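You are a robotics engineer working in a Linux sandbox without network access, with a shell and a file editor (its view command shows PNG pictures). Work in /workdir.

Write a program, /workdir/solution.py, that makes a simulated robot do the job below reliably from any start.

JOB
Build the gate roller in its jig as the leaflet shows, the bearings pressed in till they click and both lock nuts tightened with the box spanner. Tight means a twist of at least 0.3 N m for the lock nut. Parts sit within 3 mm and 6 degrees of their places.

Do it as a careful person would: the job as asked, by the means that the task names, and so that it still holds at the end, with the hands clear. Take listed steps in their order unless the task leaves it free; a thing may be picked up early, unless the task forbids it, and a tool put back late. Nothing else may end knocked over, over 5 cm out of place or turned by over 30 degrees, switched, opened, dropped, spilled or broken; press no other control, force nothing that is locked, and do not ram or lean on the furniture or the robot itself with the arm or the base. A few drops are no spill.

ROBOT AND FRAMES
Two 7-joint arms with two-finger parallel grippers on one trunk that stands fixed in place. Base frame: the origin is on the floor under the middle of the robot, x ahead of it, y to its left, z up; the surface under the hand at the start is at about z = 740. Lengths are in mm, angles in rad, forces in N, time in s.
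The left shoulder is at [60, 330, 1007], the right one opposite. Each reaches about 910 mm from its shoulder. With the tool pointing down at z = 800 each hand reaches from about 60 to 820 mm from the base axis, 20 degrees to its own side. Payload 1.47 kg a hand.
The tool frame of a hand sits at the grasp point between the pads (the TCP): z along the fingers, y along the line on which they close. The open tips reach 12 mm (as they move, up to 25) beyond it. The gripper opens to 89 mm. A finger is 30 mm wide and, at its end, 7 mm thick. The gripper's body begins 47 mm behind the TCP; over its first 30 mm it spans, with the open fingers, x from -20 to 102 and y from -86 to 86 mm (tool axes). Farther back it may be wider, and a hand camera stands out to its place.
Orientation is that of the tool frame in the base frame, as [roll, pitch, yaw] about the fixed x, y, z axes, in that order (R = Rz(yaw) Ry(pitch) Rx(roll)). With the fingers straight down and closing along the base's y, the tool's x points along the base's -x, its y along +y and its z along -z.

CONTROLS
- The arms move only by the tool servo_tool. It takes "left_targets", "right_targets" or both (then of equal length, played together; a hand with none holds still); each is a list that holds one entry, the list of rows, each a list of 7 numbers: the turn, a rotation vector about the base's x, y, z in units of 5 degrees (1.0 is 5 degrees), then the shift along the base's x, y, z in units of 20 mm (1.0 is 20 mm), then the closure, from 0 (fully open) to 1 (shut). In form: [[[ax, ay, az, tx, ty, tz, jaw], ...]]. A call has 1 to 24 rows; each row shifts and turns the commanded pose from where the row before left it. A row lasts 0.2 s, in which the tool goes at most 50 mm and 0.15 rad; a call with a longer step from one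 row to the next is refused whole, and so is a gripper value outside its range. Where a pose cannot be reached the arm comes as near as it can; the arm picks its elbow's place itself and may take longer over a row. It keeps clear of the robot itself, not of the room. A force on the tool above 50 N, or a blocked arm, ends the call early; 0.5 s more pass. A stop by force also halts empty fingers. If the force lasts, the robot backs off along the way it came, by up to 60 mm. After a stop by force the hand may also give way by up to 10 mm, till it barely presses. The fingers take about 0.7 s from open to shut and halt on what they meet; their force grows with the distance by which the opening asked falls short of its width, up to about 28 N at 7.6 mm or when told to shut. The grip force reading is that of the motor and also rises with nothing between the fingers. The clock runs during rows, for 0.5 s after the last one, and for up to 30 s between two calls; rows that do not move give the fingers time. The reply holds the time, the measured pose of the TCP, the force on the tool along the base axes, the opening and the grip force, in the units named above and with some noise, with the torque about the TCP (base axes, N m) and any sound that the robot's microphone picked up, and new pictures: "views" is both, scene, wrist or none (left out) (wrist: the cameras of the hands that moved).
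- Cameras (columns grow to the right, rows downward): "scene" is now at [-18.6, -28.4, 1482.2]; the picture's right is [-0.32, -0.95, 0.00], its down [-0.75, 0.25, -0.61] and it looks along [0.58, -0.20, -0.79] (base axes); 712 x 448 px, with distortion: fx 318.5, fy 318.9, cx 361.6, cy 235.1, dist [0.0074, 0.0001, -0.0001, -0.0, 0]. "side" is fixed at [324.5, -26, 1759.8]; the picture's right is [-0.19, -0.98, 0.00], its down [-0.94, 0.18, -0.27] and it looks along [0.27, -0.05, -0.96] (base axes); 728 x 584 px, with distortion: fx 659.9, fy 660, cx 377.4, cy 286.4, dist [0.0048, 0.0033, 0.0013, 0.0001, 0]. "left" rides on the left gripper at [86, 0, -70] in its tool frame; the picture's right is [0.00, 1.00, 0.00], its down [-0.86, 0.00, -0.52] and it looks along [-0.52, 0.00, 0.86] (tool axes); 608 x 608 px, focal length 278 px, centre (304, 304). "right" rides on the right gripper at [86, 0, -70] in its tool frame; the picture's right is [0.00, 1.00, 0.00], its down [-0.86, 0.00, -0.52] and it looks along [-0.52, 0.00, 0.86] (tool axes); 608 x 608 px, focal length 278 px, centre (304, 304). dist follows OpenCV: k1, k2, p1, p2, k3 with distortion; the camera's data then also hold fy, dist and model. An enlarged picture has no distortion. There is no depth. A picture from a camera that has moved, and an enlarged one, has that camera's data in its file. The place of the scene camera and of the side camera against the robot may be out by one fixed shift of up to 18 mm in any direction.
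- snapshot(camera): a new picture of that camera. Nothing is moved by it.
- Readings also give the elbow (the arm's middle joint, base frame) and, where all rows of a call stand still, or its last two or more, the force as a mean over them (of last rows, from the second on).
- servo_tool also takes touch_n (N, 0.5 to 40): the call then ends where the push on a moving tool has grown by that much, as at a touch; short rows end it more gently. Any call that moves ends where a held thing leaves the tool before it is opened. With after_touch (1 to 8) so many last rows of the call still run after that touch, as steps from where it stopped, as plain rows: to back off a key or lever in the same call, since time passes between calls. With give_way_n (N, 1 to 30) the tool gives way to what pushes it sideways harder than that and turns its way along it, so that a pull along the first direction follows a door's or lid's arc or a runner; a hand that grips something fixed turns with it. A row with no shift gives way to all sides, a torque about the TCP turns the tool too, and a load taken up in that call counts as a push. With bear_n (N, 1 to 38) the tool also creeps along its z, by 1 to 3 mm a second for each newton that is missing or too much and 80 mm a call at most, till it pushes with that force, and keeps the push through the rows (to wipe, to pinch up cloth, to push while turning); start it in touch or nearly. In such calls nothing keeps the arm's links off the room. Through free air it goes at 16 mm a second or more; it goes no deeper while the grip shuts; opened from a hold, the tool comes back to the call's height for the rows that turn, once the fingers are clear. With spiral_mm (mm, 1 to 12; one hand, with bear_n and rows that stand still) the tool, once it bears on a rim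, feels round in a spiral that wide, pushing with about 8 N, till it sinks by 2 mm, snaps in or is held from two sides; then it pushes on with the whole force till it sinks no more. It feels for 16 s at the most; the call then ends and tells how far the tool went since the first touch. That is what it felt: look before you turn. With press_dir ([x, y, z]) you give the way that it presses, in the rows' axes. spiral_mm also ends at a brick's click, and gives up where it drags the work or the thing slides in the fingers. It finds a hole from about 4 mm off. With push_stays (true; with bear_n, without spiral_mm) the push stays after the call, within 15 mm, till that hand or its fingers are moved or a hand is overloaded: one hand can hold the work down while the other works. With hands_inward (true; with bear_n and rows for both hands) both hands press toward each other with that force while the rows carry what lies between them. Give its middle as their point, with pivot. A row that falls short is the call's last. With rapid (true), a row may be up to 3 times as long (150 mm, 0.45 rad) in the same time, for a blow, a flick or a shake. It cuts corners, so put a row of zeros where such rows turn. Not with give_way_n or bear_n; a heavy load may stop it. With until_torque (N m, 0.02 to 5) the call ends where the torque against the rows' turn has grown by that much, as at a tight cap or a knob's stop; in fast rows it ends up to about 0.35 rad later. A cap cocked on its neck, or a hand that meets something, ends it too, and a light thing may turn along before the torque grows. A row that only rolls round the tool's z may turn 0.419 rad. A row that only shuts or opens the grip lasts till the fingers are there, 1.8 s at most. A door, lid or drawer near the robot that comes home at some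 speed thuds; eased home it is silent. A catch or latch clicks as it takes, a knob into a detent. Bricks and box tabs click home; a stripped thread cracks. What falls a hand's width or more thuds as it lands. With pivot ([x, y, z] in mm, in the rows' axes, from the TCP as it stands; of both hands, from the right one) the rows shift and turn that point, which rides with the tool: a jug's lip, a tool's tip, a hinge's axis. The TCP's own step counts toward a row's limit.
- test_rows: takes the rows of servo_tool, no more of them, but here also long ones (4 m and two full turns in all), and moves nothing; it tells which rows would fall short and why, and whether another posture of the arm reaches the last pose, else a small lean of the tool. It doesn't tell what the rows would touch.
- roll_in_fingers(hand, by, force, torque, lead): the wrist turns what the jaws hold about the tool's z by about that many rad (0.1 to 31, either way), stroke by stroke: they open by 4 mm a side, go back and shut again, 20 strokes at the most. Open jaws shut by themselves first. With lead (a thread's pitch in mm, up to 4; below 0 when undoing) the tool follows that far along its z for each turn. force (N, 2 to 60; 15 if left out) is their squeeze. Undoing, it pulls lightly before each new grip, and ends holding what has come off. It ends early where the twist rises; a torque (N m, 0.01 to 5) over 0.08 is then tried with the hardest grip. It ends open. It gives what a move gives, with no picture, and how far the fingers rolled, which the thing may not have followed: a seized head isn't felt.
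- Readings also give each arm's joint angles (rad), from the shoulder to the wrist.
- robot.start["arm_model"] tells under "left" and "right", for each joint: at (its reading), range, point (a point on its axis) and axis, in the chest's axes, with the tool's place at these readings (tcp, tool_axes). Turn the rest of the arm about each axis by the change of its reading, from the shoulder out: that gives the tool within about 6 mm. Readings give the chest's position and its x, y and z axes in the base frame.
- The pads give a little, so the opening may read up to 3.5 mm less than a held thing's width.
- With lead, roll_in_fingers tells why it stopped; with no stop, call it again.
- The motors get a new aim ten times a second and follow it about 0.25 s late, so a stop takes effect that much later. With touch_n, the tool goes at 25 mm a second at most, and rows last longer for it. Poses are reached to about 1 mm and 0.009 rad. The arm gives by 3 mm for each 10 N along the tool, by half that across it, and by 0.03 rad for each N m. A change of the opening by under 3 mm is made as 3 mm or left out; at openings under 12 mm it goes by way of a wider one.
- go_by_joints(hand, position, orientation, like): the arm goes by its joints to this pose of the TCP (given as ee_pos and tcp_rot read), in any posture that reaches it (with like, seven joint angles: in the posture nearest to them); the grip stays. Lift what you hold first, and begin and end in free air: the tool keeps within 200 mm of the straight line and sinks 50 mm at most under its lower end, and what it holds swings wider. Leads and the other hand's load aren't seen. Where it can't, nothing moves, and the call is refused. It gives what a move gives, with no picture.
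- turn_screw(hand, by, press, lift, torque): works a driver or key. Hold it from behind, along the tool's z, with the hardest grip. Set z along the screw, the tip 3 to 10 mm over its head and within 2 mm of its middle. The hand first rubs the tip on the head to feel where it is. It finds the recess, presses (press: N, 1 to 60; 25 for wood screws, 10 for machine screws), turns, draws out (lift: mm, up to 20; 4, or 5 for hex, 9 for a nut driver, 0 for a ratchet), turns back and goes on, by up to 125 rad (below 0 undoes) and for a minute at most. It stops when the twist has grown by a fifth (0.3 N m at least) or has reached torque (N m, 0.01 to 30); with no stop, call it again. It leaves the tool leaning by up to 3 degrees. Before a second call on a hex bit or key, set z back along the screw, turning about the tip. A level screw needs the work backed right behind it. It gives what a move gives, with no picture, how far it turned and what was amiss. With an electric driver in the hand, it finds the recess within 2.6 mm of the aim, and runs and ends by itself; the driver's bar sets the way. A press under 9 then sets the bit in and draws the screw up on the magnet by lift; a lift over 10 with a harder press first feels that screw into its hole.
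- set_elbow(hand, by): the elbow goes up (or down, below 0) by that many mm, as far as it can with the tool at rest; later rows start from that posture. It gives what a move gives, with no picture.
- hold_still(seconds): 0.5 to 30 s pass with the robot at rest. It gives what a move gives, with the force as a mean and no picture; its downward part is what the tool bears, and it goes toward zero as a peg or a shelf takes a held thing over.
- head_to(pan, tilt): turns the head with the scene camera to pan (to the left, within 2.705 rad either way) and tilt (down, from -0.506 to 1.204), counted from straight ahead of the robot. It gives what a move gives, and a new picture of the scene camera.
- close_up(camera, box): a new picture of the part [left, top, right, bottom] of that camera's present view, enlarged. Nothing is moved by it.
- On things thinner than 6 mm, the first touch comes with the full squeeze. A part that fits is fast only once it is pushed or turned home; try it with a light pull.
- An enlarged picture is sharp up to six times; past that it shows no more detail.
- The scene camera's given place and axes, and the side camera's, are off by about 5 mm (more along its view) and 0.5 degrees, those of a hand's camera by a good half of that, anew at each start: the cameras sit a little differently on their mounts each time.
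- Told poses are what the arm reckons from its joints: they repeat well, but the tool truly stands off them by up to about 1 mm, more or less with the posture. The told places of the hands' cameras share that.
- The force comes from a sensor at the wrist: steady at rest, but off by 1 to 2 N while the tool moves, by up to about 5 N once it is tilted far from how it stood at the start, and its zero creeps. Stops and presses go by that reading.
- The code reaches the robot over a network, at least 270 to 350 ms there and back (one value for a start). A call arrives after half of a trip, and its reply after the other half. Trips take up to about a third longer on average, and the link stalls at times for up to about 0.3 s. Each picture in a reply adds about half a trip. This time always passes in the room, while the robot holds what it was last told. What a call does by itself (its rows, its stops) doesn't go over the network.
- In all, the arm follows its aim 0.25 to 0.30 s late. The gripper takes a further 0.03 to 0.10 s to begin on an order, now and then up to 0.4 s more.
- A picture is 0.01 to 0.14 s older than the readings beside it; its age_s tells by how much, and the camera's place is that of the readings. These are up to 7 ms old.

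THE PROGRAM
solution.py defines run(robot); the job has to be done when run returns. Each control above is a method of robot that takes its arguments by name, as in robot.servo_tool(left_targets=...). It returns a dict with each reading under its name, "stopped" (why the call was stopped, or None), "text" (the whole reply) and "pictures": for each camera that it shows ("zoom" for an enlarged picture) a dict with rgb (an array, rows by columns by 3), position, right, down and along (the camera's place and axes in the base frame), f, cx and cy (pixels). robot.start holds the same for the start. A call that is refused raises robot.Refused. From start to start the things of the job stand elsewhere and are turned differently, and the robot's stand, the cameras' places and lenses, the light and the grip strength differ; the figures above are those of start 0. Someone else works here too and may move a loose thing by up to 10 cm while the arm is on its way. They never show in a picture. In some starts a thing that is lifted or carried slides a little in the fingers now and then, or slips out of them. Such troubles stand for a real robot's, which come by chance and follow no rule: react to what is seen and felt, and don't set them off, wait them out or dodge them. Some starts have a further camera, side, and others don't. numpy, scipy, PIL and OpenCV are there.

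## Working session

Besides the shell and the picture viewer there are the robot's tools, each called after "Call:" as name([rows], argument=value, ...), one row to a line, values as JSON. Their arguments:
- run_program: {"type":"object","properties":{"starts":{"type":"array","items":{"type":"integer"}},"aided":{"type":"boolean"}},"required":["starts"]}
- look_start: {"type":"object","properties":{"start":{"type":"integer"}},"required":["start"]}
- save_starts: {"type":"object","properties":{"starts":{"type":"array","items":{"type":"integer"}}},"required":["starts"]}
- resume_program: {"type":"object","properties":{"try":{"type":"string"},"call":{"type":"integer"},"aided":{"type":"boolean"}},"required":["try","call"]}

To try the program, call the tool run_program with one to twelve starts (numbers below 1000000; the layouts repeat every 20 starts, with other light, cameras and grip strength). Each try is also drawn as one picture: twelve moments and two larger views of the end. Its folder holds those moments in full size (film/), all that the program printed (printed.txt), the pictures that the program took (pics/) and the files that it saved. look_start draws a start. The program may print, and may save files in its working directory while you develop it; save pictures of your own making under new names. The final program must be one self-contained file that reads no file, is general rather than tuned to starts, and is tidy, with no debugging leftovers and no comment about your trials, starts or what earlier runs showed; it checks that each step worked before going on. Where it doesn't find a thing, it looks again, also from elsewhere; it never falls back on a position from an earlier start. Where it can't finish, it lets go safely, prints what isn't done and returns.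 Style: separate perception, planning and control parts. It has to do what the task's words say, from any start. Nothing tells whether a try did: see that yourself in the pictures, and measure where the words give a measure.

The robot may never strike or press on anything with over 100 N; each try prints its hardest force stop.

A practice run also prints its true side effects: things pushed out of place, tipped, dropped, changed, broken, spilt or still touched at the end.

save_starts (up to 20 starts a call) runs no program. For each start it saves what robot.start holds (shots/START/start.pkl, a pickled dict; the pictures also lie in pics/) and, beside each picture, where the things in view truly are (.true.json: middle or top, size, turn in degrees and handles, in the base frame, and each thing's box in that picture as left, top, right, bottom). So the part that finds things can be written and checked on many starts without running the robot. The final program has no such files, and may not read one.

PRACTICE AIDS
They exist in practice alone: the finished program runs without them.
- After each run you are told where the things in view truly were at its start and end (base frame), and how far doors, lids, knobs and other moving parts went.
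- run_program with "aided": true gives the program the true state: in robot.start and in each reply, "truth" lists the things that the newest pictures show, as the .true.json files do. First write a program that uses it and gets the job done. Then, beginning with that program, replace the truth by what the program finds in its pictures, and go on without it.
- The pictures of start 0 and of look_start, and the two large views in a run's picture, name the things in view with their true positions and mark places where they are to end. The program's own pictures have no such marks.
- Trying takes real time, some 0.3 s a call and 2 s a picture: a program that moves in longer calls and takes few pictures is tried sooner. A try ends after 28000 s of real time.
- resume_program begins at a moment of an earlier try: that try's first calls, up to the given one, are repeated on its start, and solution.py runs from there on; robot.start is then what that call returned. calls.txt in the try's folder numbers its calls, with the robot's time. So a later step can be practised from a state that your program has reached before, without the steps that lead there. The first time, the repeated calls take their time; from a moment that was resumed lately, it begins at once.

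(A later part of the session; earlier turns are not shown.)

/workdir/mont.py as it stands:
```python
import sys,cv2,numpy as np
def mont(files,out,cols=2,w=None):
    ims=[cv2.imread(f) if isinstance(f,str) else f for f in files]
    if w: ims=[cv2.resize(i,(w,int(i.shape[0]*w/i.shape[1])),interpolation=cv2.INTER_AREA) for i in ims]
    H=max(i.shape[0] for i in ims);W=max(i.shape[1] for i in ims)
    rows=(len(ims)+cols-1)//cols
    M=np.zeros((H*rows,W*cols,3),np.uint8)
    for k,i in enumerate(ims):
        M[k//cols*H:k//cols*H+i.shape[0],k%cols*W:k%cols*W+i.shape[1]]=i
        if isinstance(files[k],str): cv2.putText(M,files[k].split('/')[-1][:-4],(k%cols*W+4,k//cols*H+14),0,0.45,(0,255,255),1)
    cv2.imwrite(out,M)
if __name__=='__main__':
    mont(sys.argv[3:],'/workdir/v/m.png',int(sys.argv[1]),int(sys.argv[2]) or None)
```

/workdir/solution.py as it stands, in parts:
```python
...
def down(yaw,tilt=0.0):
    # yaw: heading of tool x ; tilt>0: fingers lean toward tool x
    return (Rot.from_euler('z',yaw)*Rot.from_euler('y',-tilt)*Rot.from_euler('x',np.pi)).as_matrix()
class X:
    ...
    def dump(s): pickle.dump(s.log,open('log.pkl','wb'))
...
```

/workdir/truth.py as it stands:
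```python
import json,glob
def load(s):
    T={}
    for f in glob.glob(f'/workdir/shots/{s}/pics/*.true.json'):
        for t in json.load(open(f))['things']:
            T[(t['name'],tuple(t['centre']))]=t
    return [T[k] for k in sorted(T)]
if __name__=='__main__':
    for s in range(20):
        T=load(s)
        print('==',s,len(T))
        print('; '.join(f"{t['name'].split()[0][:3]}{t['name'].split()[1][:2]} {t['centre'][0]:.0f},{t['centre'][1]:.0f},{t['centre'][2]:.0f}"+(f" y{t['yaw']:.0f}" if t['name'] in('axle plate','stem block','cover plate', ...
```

View /workdir/v/m.png

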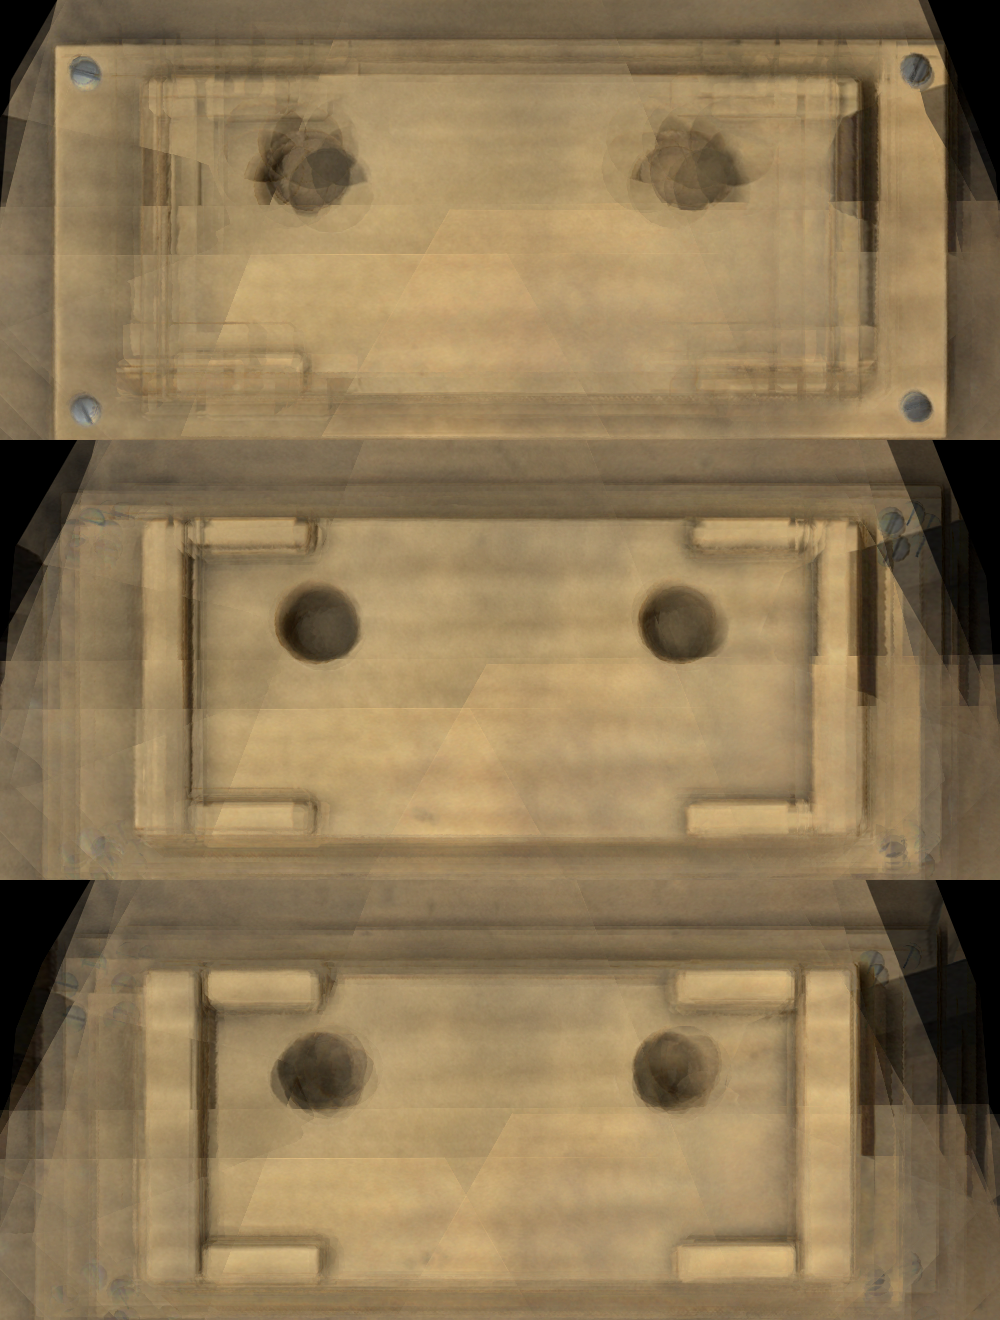

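```bash
cd /workdir; mkdir -p src
cat > src/a_geometry.py <<'E'
"""Builds the gate roller in its jig, as the leaflet shows.

The file has five parts: measures, perception (hand cameras only), planning
(reach, clearance, choice of grip), control (the arms) and the job itself.
Lengths are in mm, angles in rad, forces in N.
"""
import itertools

import cv2
import numpy as np
from scipy.optimize import least_squares
from scipy.spatial.transform import Rotation

# =============================================================================
# Measures
# =============================================================================

UP = np.array([0.0, 0.0, 1.0])


def turn(vector):
    """Rotation matrix of a rotation vector."""
    return Rotation.from_rotvec(vector).as_matrix()


def turn_between(start, end):
    """Rotation vector, in base axes, that takes one rotation matrix to another."""
    return Rotation.from_matrix(end @ start.T).as_rotvec()


def wrap(angle, period=2 * np.pi):
    return (angle + period / 2) % period - period / 2


def flat_distance(a, b):
    return float(np.hypot(a[0] - b[0], a[1] - b[1]))


class Pose:
    """A frame: its origin p and its axes, the columns of R."""

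    def __init__(self, p=(0, 0, 0), R=None):
        self.p = np.array(p, float)
        self.R = np.eye(3) if R is None else np.array(R, float)

    @staticmethod
    def level(p, yaw=0.0):
        return Pose(p, turn(UP * yaw))

    def __mul__(self, other):
        return Pose(self.p + self.R @ other.p, self.R @ other.R)

    def __call__(self, points):
        return np.asarray(points, float) @ self.R.T + self.p

    def inverse(self):
        return Pose(-self.R.T @ self.p, self.R.T)

    def shifted(self, shift):
        return Pose(self.p + shift, self.R)

    def raised(self, height):
        return self.shifted(UP * height)

    @property
    def yaw(self):
        return float(np.arctan2(self.R[1, 0], self.R[0, 0]))

    @property
    def tilt(self):
        """Angle of the z axis to the vertical, up or down."""
        return float(np.arccos(min(1.0, abs(self.R[2, 2]))))


def tool_axes(yaw, lean=0.0):
    """Fingers down, the camera's side toward yaw, the tips leaning toward the camera's side."""
    return turn([0, 0, yaw]) @ turn([0, -lean, 0]) @ turn([np.pi, 0, 0])


BENCH_Z = 740.0
SHOULDERS = {"left": np.array([60.0, 330.0, 1007.0]), "right": np.array([60.0, -330.0, 1007.0])}
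FULL_OPENING = 88.8
FINGER_HALF_WIDTH = 15.0
HAND_CAMERA = Pose([86.2, 0.0, -70.5], turn([0, -0.5433, 0]) @ turn([0, 0, np.pi / 2]))
HAND_FOCAL, HAND_SIZE = 278.4, 608


def tip_reach(opening):
    """How far the finger tips stand out beyond the TCP at this opening."""
    return float(np.interp(opening, [0, 13, 22, 30, 40, 56, 71, 89], [24.3, 24.9, 24.9, 24.5, 23.8, 21.7, 18.3, 12.3]))

E
cat > src/b_view.py <<'E'

# =============================================================================
# Perception
# =============================================================================


class View:
    """A picture with its camera; mount corrects the camera's told pose."""

    def __init__(self, picture, mount=Pose()):
        left, _, right = np.linalg.svd(np.array([picture["right"], picture["down"], picture["along"]]).T)
        self.told = Pose(picture["position"], left @ right)
        self.camera = self.told * mount
        self.tool = self.told * HAND_CAMERA.inverse()
        self.rgb = np.ascontiguousarray(picture["rgb"], dtype=np.uint8)
        self.focal = float(picture["f"])
        self.centre = np.array([picture["cx"], picture["cy"]], float) - 0.5

    def project(self, points):
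        local = (np.asarray(points, float) - self.camera.p) @ self.camera.R
        return local[..., :2] / np.maximum(local[..., 2:], 1.0) * self.focal + self.centre

    def rays(self, pixels):
        """Directions of pixels in the camera's own axes."""
        flat = (np.asarray(pixels, float) - self.centre) / self.focal
        return np.concatenate([flat, np.ones_like(flat[..., :1])], axis=-1)

    def on_level(self, pixels, z):
        return meet_level(self.camera, self.rays(pixels), z)

    def shows(self, points, margin=2):
        pixels = self.project(points)
        size = np.array(self.rgb.shape[1::-1])
        return np.all((pixels >= margin) & (pixels < size - margin), axis=-1)

    def scale(self, point):
        """Pixels for each mm at a point."""
        return self.focal / max(1.0, (np.asarray(point) - self.camera.p) @ self.camera.R[:, 2])


def meet_level(camera, rays, z):
    directions = rays @ camera.R.T
    return camera.p + directions * ((z - camera.p[2]) / directions[..., 2:])


class Plan:
    """A view redrawn square onto the x-y plane of a frame: columns run along x, rows along y."""

    def __init__(self, view, frame, half, step):
        self.frame, self.step = frame, step
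        self.middle = np.round(np.broadcast_to(half, 2) / step).astype(int)
        columns, rows = np.meshgrid(*(np.arange(2 * n + 1) for n in self.middle))
        points = self.point(np.dstack([columns, rows]))
        pixels = view.project(points).astype(np.float32)
        shrink = view.scale(frame.p) * step
        source = cv2.GaussianBlur(view.rgb, (0, 0), 0.4 * shrink) if shrink > 1.3 else view.rgb
        self.rgb = cv2.remap(source, pixels[..., 0], pixels[..., 1], cv2.INTER_LINEAR, borderMode=cv2.BORDER_REPLICATE)
        self.seen = view.shows(points)

    def point(self, cells):
        flat = (np.asarray(cells, float) - self.middle) * self.step
        return self.frame(np.concatenate([flat, np.zeros_like(flat[..., :1])], axis=-1))


def calibrate_mount(views, spot):
    """How a hand camera sits on its mount, from views of the bench's grain round a spot.

    Gives the correction and the mismatch that is left, in mm.
    """
    sift = cv2.SIFT_create(nfeatures=4000, contrastThreshold=0.008)
    features = []
    for view in views:
        plan = Plan(view, Pose([spot[0], spot[1], BENCH_Z]), 280, 0.8)
        grey = cv2.cvtColor(plan.rgb, cv2.COLOR_RGB2GRAY)
        grey = cv2.convertScaleAbs(grey, alpha=110 / max(20, np.median(grey[plan.seen])))
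        keys, descriptors = sift.detectAndCompute(grey, plan.seen.astype(np.uint8))
        if len(keys) < 20:
            continue
        points = plan.point(np.array([key.pt for key in keys]) - 0.25)
        features.append((view, points, view.rays(view.project(points)), descriptors))
    pairs = []
    for (a, points_a, rays_a, marks_a), (b, points_b, rays_b, marks_b) in itertools.combinations(features, 2):
        matches = [(m.queryIdx, m.trainIdx) for m, second in cv2.BFMatcher().knnMatch(marks_a, marks_b, 2)
                   if m.distance < 0.75 * second.distance
                   and flat_distance(points_a[m.queryIdx], points_b[m.trainIdx]) < 35]
        if len(matches) >= 15:
            i, j = np.array(matches).T
            pairs.append((a, rays_a[i], b, rays_b[j]))
    if len(pairs) < len(views):
        return Pose(), np.inf

    def mount(x):
        return Pose(x[:3], turn(x[3:] / 1000))

    def mismatch(x):
        gaps = [meet_level(a.told * mount(x), rays_a, BENCH_Z) - meet_level(b.told * mount(x), rays_b, BENCH_Z)
                for a, rays_a, b, rays_b in pairs]
        return np.concatenate(gaps)[:, :2].ravel()

    x = np.zeros(6)
    for spread in (3.0, 1.0, 0.4):
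        x = least_squares(mismatch, x, loss="cauchy", f_scale=spread).x
    return mount(x), float(np.median(np.abs(mismatch(x))))

E
cat > src/e_control.py <<'E'

# =============================================================================
# Control
# =============================================================================


class Trouble(Exception):
    """A step did not work."""


class Arm:
    """One arm with its gripper and camera."""

    def __init__(self, robot, side):
        self.robot, self.side = robot, side
        self.reading = robot.start
        self.jaw = 0.0
        self.mount = Pose()

    # ----- readings

    def _read(self, name):
        return np.array(self.reading[f"{self.side}_{name}"], float)

    @property
    def pose(self):
        return Pose(self._read("ee_pos"), Rotation.from_euler("xyz", self._read("tcp_rot")).as_matrix())

    @property
    def opening(self):
        return float(self._read("width"))

    @property
    def force(self):
        return self._read("wrist_force")

    @property
    def torque(self):
        return self._read("wrist_torque")

    # ----- pictures

    def view(self):
        return View(self.robot.snapshot(camera=self.side)["pictures"][self.side], self.mount)

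    def close_up(self, points, margin):
        """An enlarged picture of some points and of a margin, in mm, round them."""
        camera = self.pose * HAND_CAMERA * self.mount
        local = camera.inverse()(np.atleast_2d(points))
        local = (local[:, None] + margin * np.vstack([np.eye(3), -np.eye(3)])).reshape(-1, 3)
        pixels = local[:, :2] / np.maximum(local[:, 2:], 1.0) * HAND_FOCAL + HAND_SIZE / 2
        low, high = pixels.min(axis=0), pixels.max(axis=0)
        half = int(np.clip(max(high - low) / 2, 46, HAND_SIZE / 2 - 1))
        u, v = np.clip((low + high) / 2, half, HAND_SIZE - half).astype(int).tolist()
        reply = self.robot.close_up(camera=self.side, box=[u - half, v - half, u + half, v + half])
        return View(reply["pictures"]["zoom"], self.mount)

    # ----- moves

    def call(self, control, **arguments):
        self.reading = getattr(self.robot, control)(**arguments)
        return self.reading["stopped"]

    def send(self, steps, **options):
        """Plays (turn, shift) steps; gives why they were stopped, or None."""
        rows = [[*map(float, np.degrees(spin) / 5), *map(float, np.asarray(shift) / 20), self.jaw] for spin, shift in steps]
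        for first in range(0, len(rows), 24):
            stopped = self.call("servo_tool", **{f"{self.side}_targets": [rows[first:first + 24]]}, **options)
            if stopped:
                return stopped
        return None

    def rest(self, rows=1, **options):
        return self.send([(np.zeros(3), np.zeros(3))] * rows, **options)

    def steps_through(self, poses, pace, spin=0.14):
        """Steps along straight legs; the wrist turns by the side that its last joint allows."""
        steps, here = [], self.pose
        for goal in poses:
            start, yaw = here, wrist_yaw(self.side, here)
            swing = wrist_yaw(self.side, goal) - yaw
            lean = turn_between(start.R, turn(-UP * swing) @ goal.R)
            count = int(max(1, np.ceil(np.linalg.norm(goal.p - start.p) / pace),
                            np.ceil((abs(swing) + np.linalg.norm(lean)) / spin)))
            for share in np.arange(1, count + 1) / count:
                there = Pose(start.p + (goal.p - start.p) * share, turn(UP * swing * share) @ turn(lean * share) @ start.R)
                steps.append((turn_between(here.R, there.R), there.p - here.p))
                here = there
        return steps

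    def move(self, *poses, pace=40.0):
        """Goes through poses in free air and checks that the last is reached."""
        for _ in range(3):
            stopped = self.send(self.steps_through(poses, pace))
            if stopped:
                raise Trouble(f"the {self.side} arm was stopped: {stopped}")
            poses = poses[-1:]
            if self.is_at(poses[0], 3.0, 0.03):
                return
        raise Trouble(f"the {self.side} arm does not reach {np.round(poses[0].p)}")

    def is_at(self, pose, distance, angle):
        here = self.pose
        return np.linalg.norm(here.p - pose.p) <= distance and np.linalg.norm(turn_between(here.R, pose.R)) <= angle

    def settle(self, pose, within=0.35):
        """Works off the last error. Tiny steps do not move the arm, so each goes by way of a hop."""
        for _ in range(4):
            if self.is_at(pose, 1.0, 0.007) and flat_distance(self.pose.p, pose.p) <= within:
                return
            self.move(pose.raised(3), pose, pose, pace=6.0)

    def open_to(self, opening):
        self.jaw = float(np.clip(1 - opening / FULL_OPENING, 0, 1))
        return self.rest()

E
cat > src/d_plan.py <<'E'

# =============================================================================
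# Planning
# =============================================================================


def bearing_from_shoulder(side, point):
    return float(np.arctan2(point[1] - SHOULDERS[side][1], point[0] - SHOULDERS[side][0]))


def wrist_yaw(side, pose):
    """The tool's yaw, counted so that the last joint's dead side is never crossed."""
    outward = bearing_from_shoulder(side, pose.p)
    return outward + wrap(pose.yaw - outward)


def stretch(side, pose):
    """Least distance from shoulder to wrist with the tool at this pose."""
    axis = pose.R[:, 2]
    span = pose.p - 247.0 * axis - SHOULDERS[side]
    along = span @ axis
    return float(np.hypot(along, np.linalg.norm(span - along * axis) - 76.0))

E
cat > dev/log.py <<'E'

import pickle, time
np.set_printoptions(precision=2,suppress=True,linewidth=200)
LOG=[]; TAG=['']
_vinit=View.__init__
def _vi(self,picture,mount=Pose()):
    _vinit(self,picture,mount)
    d={k:v for k,v in picture.items() if k!='rgb'}
    d['jpg']=cv2.imencode('.jpg',self.rgb[...,::-1],[cv2.IMWRITE_JPEG_QUALITY,97,cv2.IMWRITE_JPEG_SAMPLING_FACTOR,cv2.IMWRITE_JPEG_SAMPLING_FACTOR_444])[1]
    d['mount']=(mount.p,mount.R); d['tag']=TAG[0]; self.n=len(LOG); LOG.append(1)
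    with open('views.pkl','ab') as f: pickle.dump(d,f)
View.__init__=_vi
E
cat > dev/ld.py <<'E'
import glob,pickle,sys,os
exec(''.join(open(f).read() for f in sorted(glob.glob('/workdir/src/*.py'))))
np.set_printoptions(precision=2,suppress=True,linewidth=200)
sys.path.insert(0,'/workdir')
from mont import mont
import truth
def rundir(n): return sorted(glob.glob(f'/workdir/runs/{int(n):03d}_*'))[0] if not os.path.isdir(str(n)) else n
def views(run,which=None):
    out=[]
    with open(rundir(run)+'/views.pkl','rb') as f:
        while True:
            try: d=pickle.load(f)
            except EOFError: break
            if which is not None and len(out) not in which: out.append(None); continue
            d['rgb']=cv2.imdecode(d['jpg'],1)[...,::-1]; v=View(d,Pose(*d['mount'])); v.tag=d['tag']; v.n=len(out); out.append(v)
    return out
def show(ims,cols=3,w=None,out='/workdir/v/m.png'): mont([np.ascontiguousarray(i[...,::-1]) for i in ims],out,cols,w)
E
cat > build.sh <<'E'
#!/bin/bash
cd /workdir; cat src/*.py "$@" > solution.py; python3 -m py_compile solution.py && wc -l solution.py
E
chmod +x build.sh
cat > dev/e1.py <<'E'
def calib(arm):
    sg=1 if arm.side=='left' else -1
    vs=[]; TAG[0]='cal'
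    for x,y,z,yaw in ((500,230,980,0),(540,150,930,-1.9*sg),(540,150,930,0),(540,150,930,1.9*sg),(460,90,930,0)):
        p=Pose([x,y*sg,z],tool_axes(yaw)); arm.move(p,p,p); vs.append(arm.view())
    arm.mount,e=calibrate_mount(vs,[540,sg*150]); print(arm.side,HAND_CAMERA.R@arm.mount.p,Rotation.from_matrix(arm.mount.R).as_rotvec()*1000,e)
def home(arm):
    sg=1 if arm.side=='left' else -1
    arm.move(Pose([430,sg*380,1000],tool_axes(0)))
def run(robot):
    A={s:Arm(robot,s) for s in ('left','right')}
    for s,sg in (('right',-1),('left',1)):
        A[s].call('go_by_joints',hand=s,position=[430,sg*380,1000],orientation=[np.pi,0,0],like=[0,-0.3,0,2.2,0,1.2,0])
    for a in A.values(): calib(a); home(a)
    def around(arm,name,p,half,yaws,dist,el):
        p=np.array(p,float)
        for yaw in yaws:
            R=tool_axes(yaw); cam=p+turn(UP*yaw)@[np.sin(el),0,np.cos(el)]*dist
            t=Pose(cam-R@HAND_CAMERA.p,R)
            if stretch(arm.side,t)>644: print('skip',name,yaw); continue
            arm.move(t,t); TAG[0]=name; arm.close_up(p,half); print(name,stretch(arm.side,t),arm.pose.p-t.p)
    r,l=A['right'],A['left']
    Y=(-1.9,0.2,2.3)
    for name,p,half in (('spacer',[532,-199,745],20),('bearing',[450,-81,745],22),('wheel',[691,-179,750],36)):
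        around(r,name,p,half,Y,165,0.45); around(r,name,p,half,Y[1:2],150,0.0)
    around(r,'jig',[630,-55,765],62,Y,175,0.3)
    around(r,'nut',[770,-225,762],60,(-0.5,.8),165,0.0)
    around(r,'nut',[770,-250,762],20,(-1.9,-2.5,2.5),195,0.75)
    around(r,'nut',[770,-250,762],20,(0,),150,0.)
    r.move(Pose([560,-400,830],tool_axes(0)))
    for o in (88,60,30,10):
        r.open_to(o); TAG[0]='fingers'; r.view(); r.close_up(r.pose([0,0,5]),40); print(r.opening)
    r.open_to(88); home(r)
    Y=(1.9,-0.2,-2.3)
    around(l,'block',[522,73,760],50,Y,175,0.45); around(l,'block',[522,73,760],50,Y[1:2],165,0)
    around(l,'plate',[500,243,760],90,Y,200,0.45); around(l,'plate',[500,243,760],90,Y[1:2],190,0)
    around(l,'studs',[522,250,780],40,Y,180,0.45)
    around(l,'cover',[730,240,765],100,(-.8,0,.6),180,0.1)
    l.move(l.pose.raised(70))
    around(l,'spanner',[600,390,830],60,(2.3,0.9,0,-1.57),200,0.45)
    home(l)
E
./build.sh dev/log.py dev/e1.py
```

```text
387 solution.py
```

Call:
run_program(starts=[8])

```text
start 8: the program ran to its end; ended at 265 s after 120 calls; force stops 0; side effects: none; picture: runs/005_start8/film.png
truly, at the start (base frame, mm): axle plate middle [500.0, 243.0, 766.0], turned -2.0 degrees; stem block middle [522.0, 73.0, 754.0], turned 20.0 degrees; cover plate middle [761.0, 240.0, 766.0], turned -90.0 degrees; grooved wheel middle [779.0, 97.0, 749.0], turned -67.0 degrees; brass spacer middle [532.0, -199.0, 744.0], turned 129.0 degrees; brass spacer middle [660.0, -271.0, 744.0], turned 28.0 degrees; grooved wheel middle [691.0, -179.0, 749.0], turned 13.0 degrees; brass spacer middle [430.0, -233.0, 744.0], turned 74.0 degrees; brass spacer middle [738.0, -340.0, 744.0], turned 24.0 degrees; ball bearing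 middle [450.0, -81.0, 744.0], turned 74.0 degrees; lock nut middle [770.0, -200.0, 764.0], turned -90.0 degrees; ball bearing middle [773.0, -86.0, 744.0], turned 61.0 degrees; lock nut middle [770.0, -250.0, 764.0], turned -90.0 degrees; box spanner middle [600.0, 390.0, 808.0], turned 0.0 degrees
truly, at the end (base frame, mm): axle plate middle [500.0, 243.0, 766.0], turned -2.0 degrees; stem block middle [522.0, 73.0, 754.0], turned 20.0 degrees; cover plate middle [761.0, 240.0, 766.0], turned -90.0 degrees; grooved wheel middle [779.0, 97.0, 749.0], turned -67.0 degrees; brass spacer middle [532.0, -199.0, 744.0], turned 129.0 degrees; brass spacer middle [660.0, -271.0, 744.0], turned 28.0 degrees; grooved wheel middle [691.0, -179.0, 749.0], turned 13.0 degrees; brass spacer middle [430.0, -233.0, 744.0], turned 74.0 degrees; brass spacer middle [738.0, -340.0, 744.0], turned 24.0 degrees; ball bearing middle [450.0, -81.0, 744.0], turned 74.0 degrees; lock nut middle [770.0, -200.0, 764.0], turned -90.0 degrees; ball bearing middle [773.0, -86.0, 744.0], turned 61.0 degrees; lock nut middle [770.0, -250.0, 764.0], turned -90.0 degrees; box spanner middle [600.0, 390.0, 808.0], turned 0.0 degrees
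left [-2.7  -1.75  9.81] [1.49 4.48 2.89] 0.3406141459434906
right [ 4.82 -0.11 -2.44] [ 4.19 -3.52 -4.72] 0.34056206498473784
spacer 426.8177433895209 [-0.57  0.64 -0.47]
spacer 404.39738281773043 [ 0.84 -1.03 -1.07]
spacer 425.1025287684589 [-0.21  0.46  1.73]
spacer 334.1867798796566 [-0.82 -0.17 -0.3 ]
bearing 403.04265112756815 [-0.77  0.24 -0.67]
bearing 378.5685152892425 [0.04 0.47 0.23]
bearing 394.31887498625565 [ 1.09  0.36 -0.17]
bearing 314.236524246555 [-0.02  0.13 -0.5 ]
wheel 584.6212184554789 [-0.17  0.24  1.43]
wheel 562.5282669636811 [-1.06  0.37 -0.67]
wheel 583.7679271661342 [ 1.69  1.16 -0.57]
wheel 491.6137656687526 [-1.12 -0.87 -0.5 ]
jig 590.3719582053936 [ 0.55 -0.93  0.12]
jig 533.2986036245061 [0.5  0.45 0.62]
jig 576.2862799473029 [0.42 0.61 0.82]
nut 583.0515179402979 [ 1.05 -0.03 -0.4 ]
nut 583.4118020958383 [ 0.06 -0.36 -1.2 ]
nut 624.2401593258488 [-0.8  -0.49 -0.18]
nut 603.1600168307771 [-0.37 -0.34 -0.38]
nut 609.7099305223093 [ 0.33  1.74 -0.88]
nut 558.8832909561128 [ 0.2 -0.9  1. ]
88.8
60.1
30.0
9.9
block 468.3650166914744 [-0.06 -1.26  0.32]
block 451.5480432975068 [0.18 0.6  0.32]
block 463.23534747102343 [-0.92 -0.72  0.12]
block 383.1181459758118 [ 0.38 -0.73  1.  ]
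plate 387.923559769046 [ 1.16 -0.55  0.11]
plate 389.0649293179986 [ 0.32  0.26 -0.09]
plate 387.91726177696495 [-0.17  0.89  0.01]
plate 310.2568833967017 [ 0.28  1.17 -0.1 ]
studs 412.1139322159489 [ 0.74 -0.92  0.22]
studs 400.8165304762435 [-0.35 -0.37 -0.38]
studs 412.48569706002655 [-0.77  0.4   0.22]
cover 559.4708636490132 [0.54 0.15 0.1 ]
cover 544.4464291491923 [ 0.23  0.2  -0.  ]
cover 562.5903346896679 [-0.19  0.33 -0.1 ]
spanner 500.2139432431124 [-0.37  0.81  0.21]
spanner 501.1645643934726 [-0.49 -0.62  0.31]
spanner 501.37871503745953 [-0.09  0.    0.21]
spanner 500.5622001522065 [-0.3  -0.11  0.01]
```

```bash
cd /workdir/dev; cat > m1.py <<'E'
from ld import *
V=views(5)
print([(v.n,v.tag) for v in V if v.tag!='cal'])
F=[v for v in V if v.tag=='fingers']
# centre convention
for a,b in zip(F[::2],F[1::2]):
    p=b.on_level([304,150],740); pa,pb=[cv2.cvtColor(Plan(v,Pose(p),25,.25).rgb,cv2.COLOR_RGB2GRAY).astype(np.float32) for v in (a,b)]
    pb=cv2.GaussianBlur(pb,(0,0),2);pa=cv2.GaussianBlur(pa,(0,0),1)
    w=cv2.findTransformECC(pa,pb,np.eye(2,3,dtype=np.float32),cv2.MOTION_TRANSLATION)[1][:,2]*.25
    print(a.project(p+[*w,0])-a.project(p), a.told.p-b.told.p)
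def grid(pl,g=10,gain=1.5):
    im=np.clip(pl.rgb*float(gain),0,255).astype(np.uint8)
    for k in range(-30,31):
        x=int(round(pl.middle[0]+k*g/pl.step)); y=int(round(pl.middle[1]+k*g/pl.step))
        if 0<=x<im.shape[1]: im[::4,x]=(0,255,255) if k else (255,0,0)
        if 0<=y<im.shape[0]: im[y,::4]=(0,255,255) if k else (255,0,0)
    return im
ims=[grid(Plan(v,v.tool*Pose([15,0,-10],np.array([[0,1,0],[0,0,1],[1,0,0]]).T),np.array([85,45]),.2),gain=3) for v in F[::2]]
show(ims,2)
E
python3 m1.py; sed -n '/^def grid/,/return im/p' m1.py >> ld.py
```

```text
[(10, 'spacer'), (11, 'spacer'), (12, 'spacer'), (13, 'spacer'), (14, 'bearing'), (15, 'bearing'), (16, 'bearing'), (17, 'bearing'), (18, 'wheel'), (19, 'wheel'), (20, 'wheel'), (21, 'wheel'), (22, 'jig'), (23, 'jig'), (24, 'jig'), (25, 'nut'), (26, 'nut'), (27, 'nut'), (28, 'nut'), (29, 'nut'), (30, 'nut'), (31, 'fingers'), (32, 'fingers'), (33, 'fingers'), (34, 'fingers'), (35, 'fingers'), (36, 'fingers'), (37, 'fingers'), (38, 'fingers'), (39, 'block'), (40, 'block'), (41, 'block'), (42, 'block'), (43, 'plate'), (44, 'plate'), (45, 'plate'), (46, 'plate'), (47, 'studs'), (48, 'studs'), (49, 'studs'), (50, 'cover'), (51, 'cover'), (52, 'cover'), (53, 'spanner'), (54, 'spanner'), (55, 'spanner'), (56, 'spanner')]
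[-0.03 -0.01] [0. 0. 0.]
[ 0.18 -0.01] [0. 0. 0.]
[0.25 0.06] [0. 0. 0.]
[-0.06 -0.1 ] [0. 0. 0.]
```

View /workdir/v/m.png

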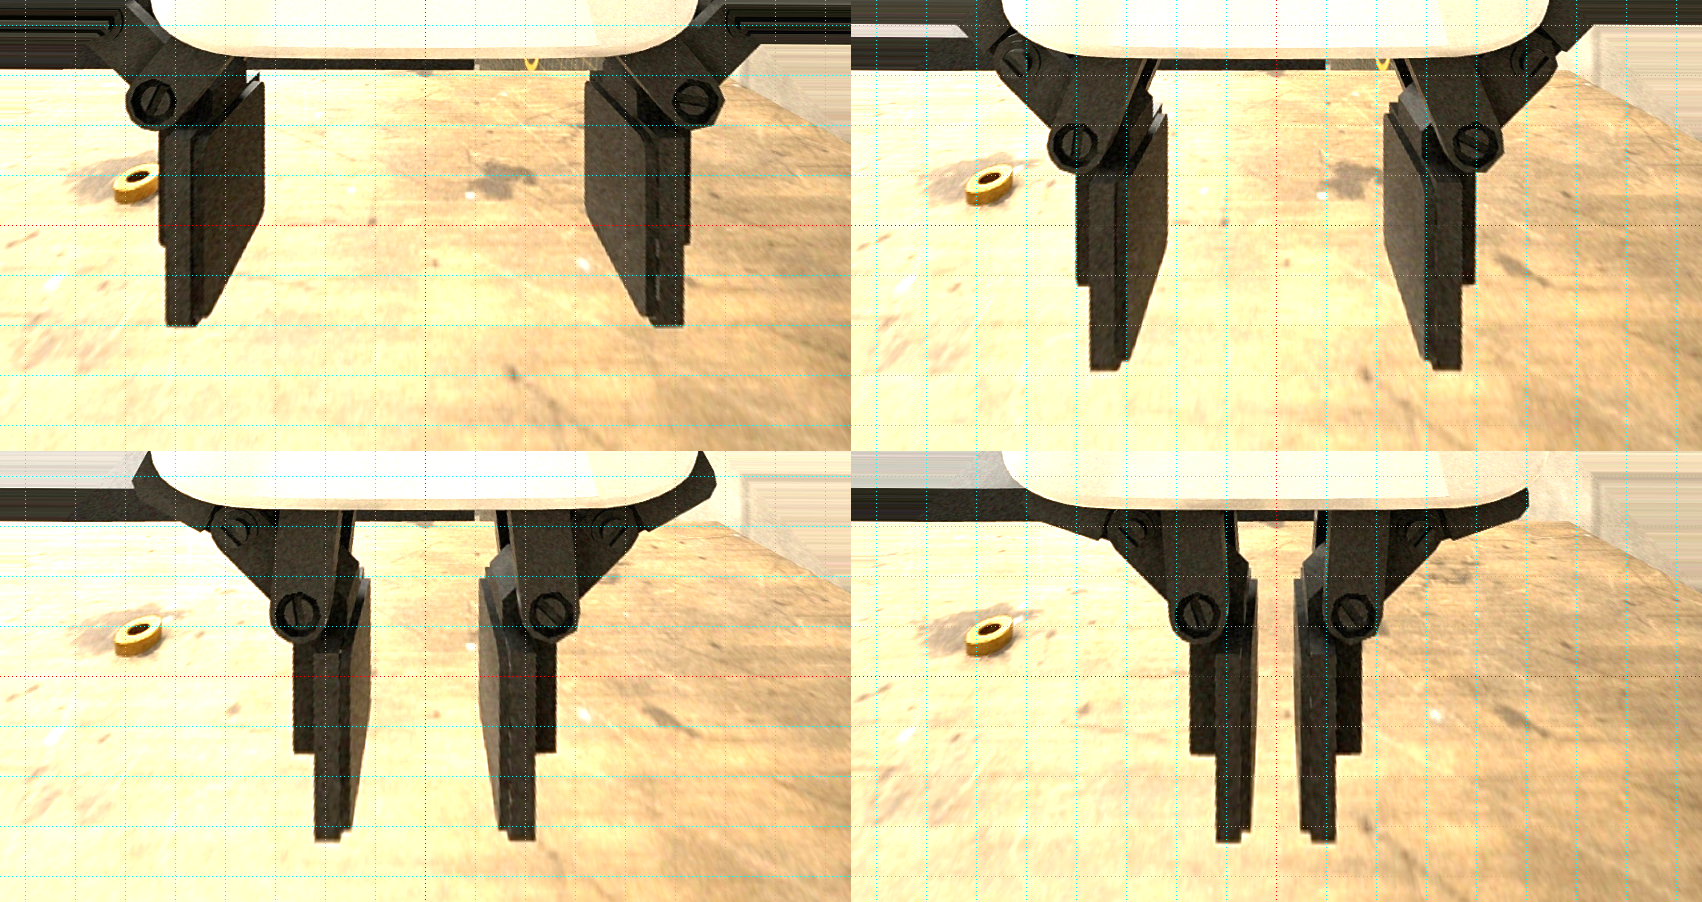

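```bash
cd /workdir/dev; cat > m2.py <<'E'
from ld import *
V=views(5)
ims=[]
for n,p,h,g in ((13,[532,-199,749],14,5),(17,[450,-81,749],19,5),(21,[691,-179,758],32,5),(30,[770,-250,770],14,5),(10,[532,-199,749],14,5),(14,[450,-81,749],19,5),(18,[691,-179,758],32,5),(27,[770,-250,770],14,5)):
    ims.append(grid(Plan(V[n],Pose(p),h,h/200),g))
for n in (27,28,29,25): ims.append(cv2.resize(V[n].rgb,(401,401)))
show(ims,4)
E
python3 m2.py
```

```text
(no output)
```

View /workdir/v/m.png

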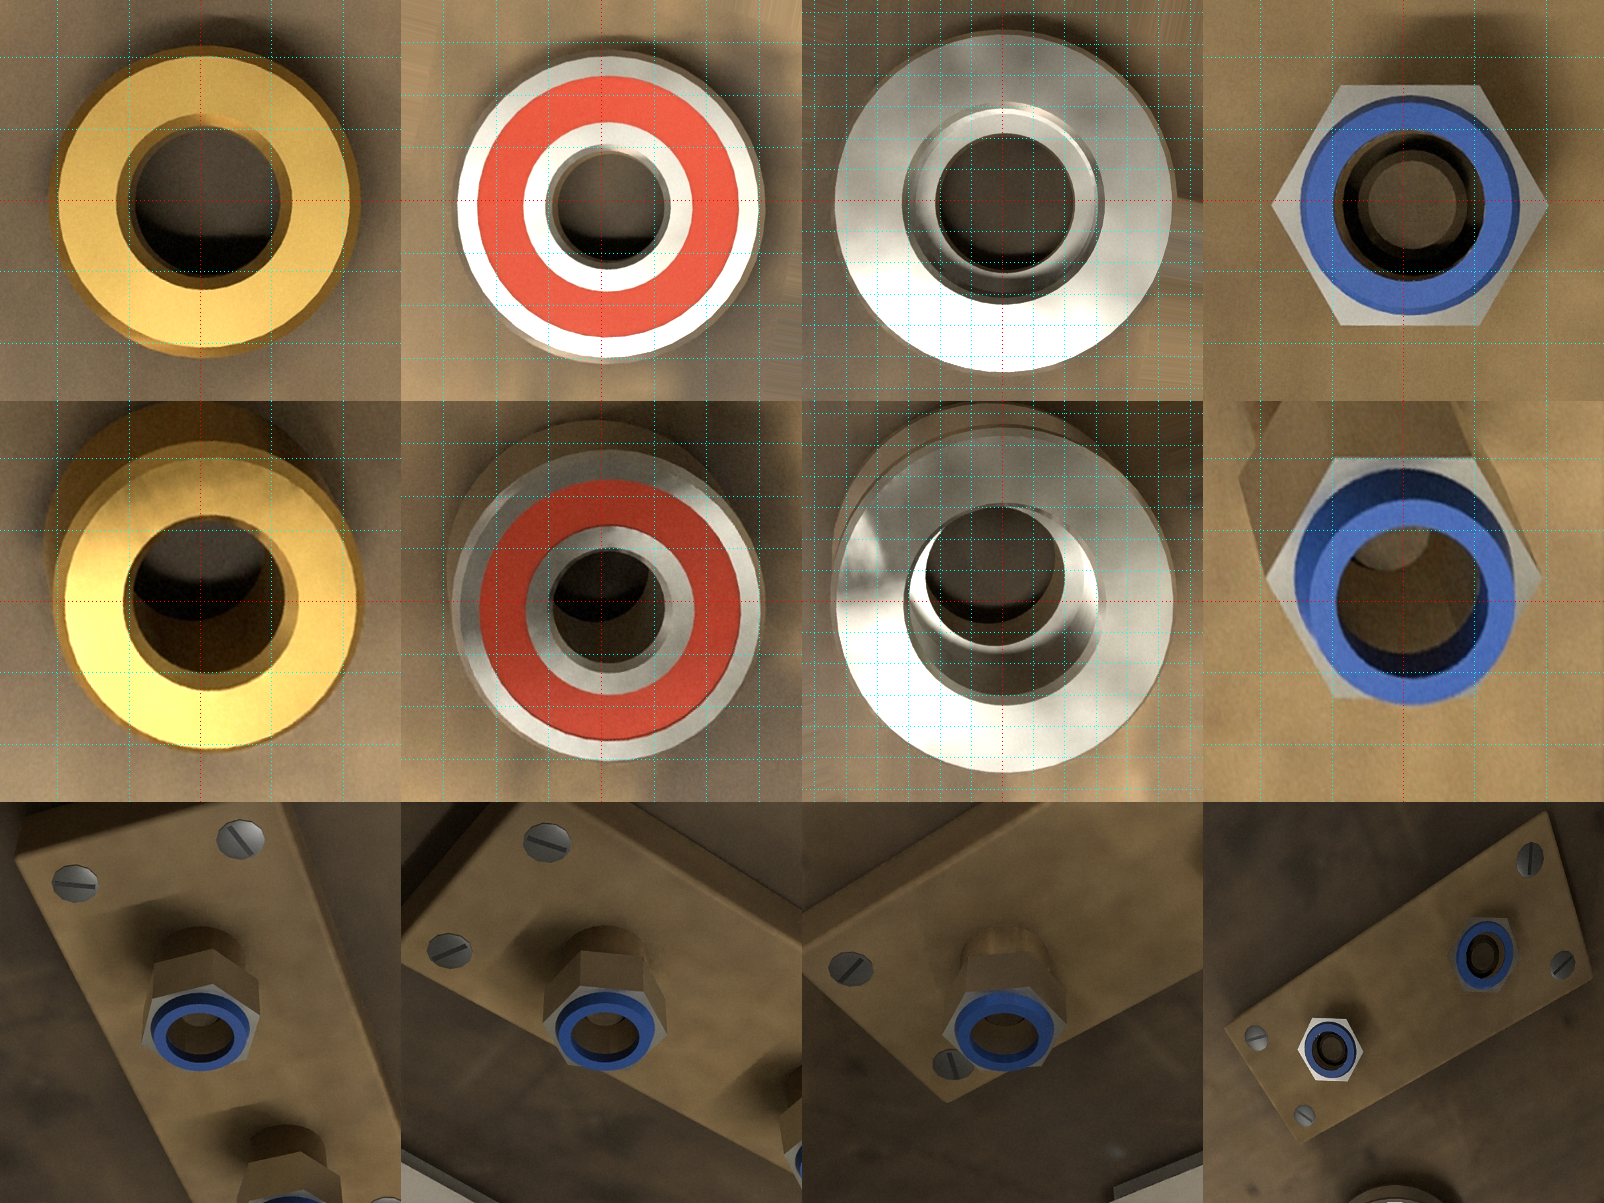

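```bash
cd /workdir/dev; cat > m3.py <<'E'
from ld import *
V=views(5)
ims=[]
for n in (42,39): ims.append(grid(Plan(V[n],Pose.level([522,73,767.4],np.radians(20)),45,.2),10))
ims.append(grid(Plan(V[51],Pose.level([761,240,769],0),90,.4),10))
ims.append(grid(Plan(V[55],Pose.level([600,390,856],0),67.5,.3),10))
for n in (47,48,49,43): ims.append(cv2.resize(V[n].rgb,(451,451)))
show(ims,4)
E
python3 m3.py
```

```text
(no output)
```

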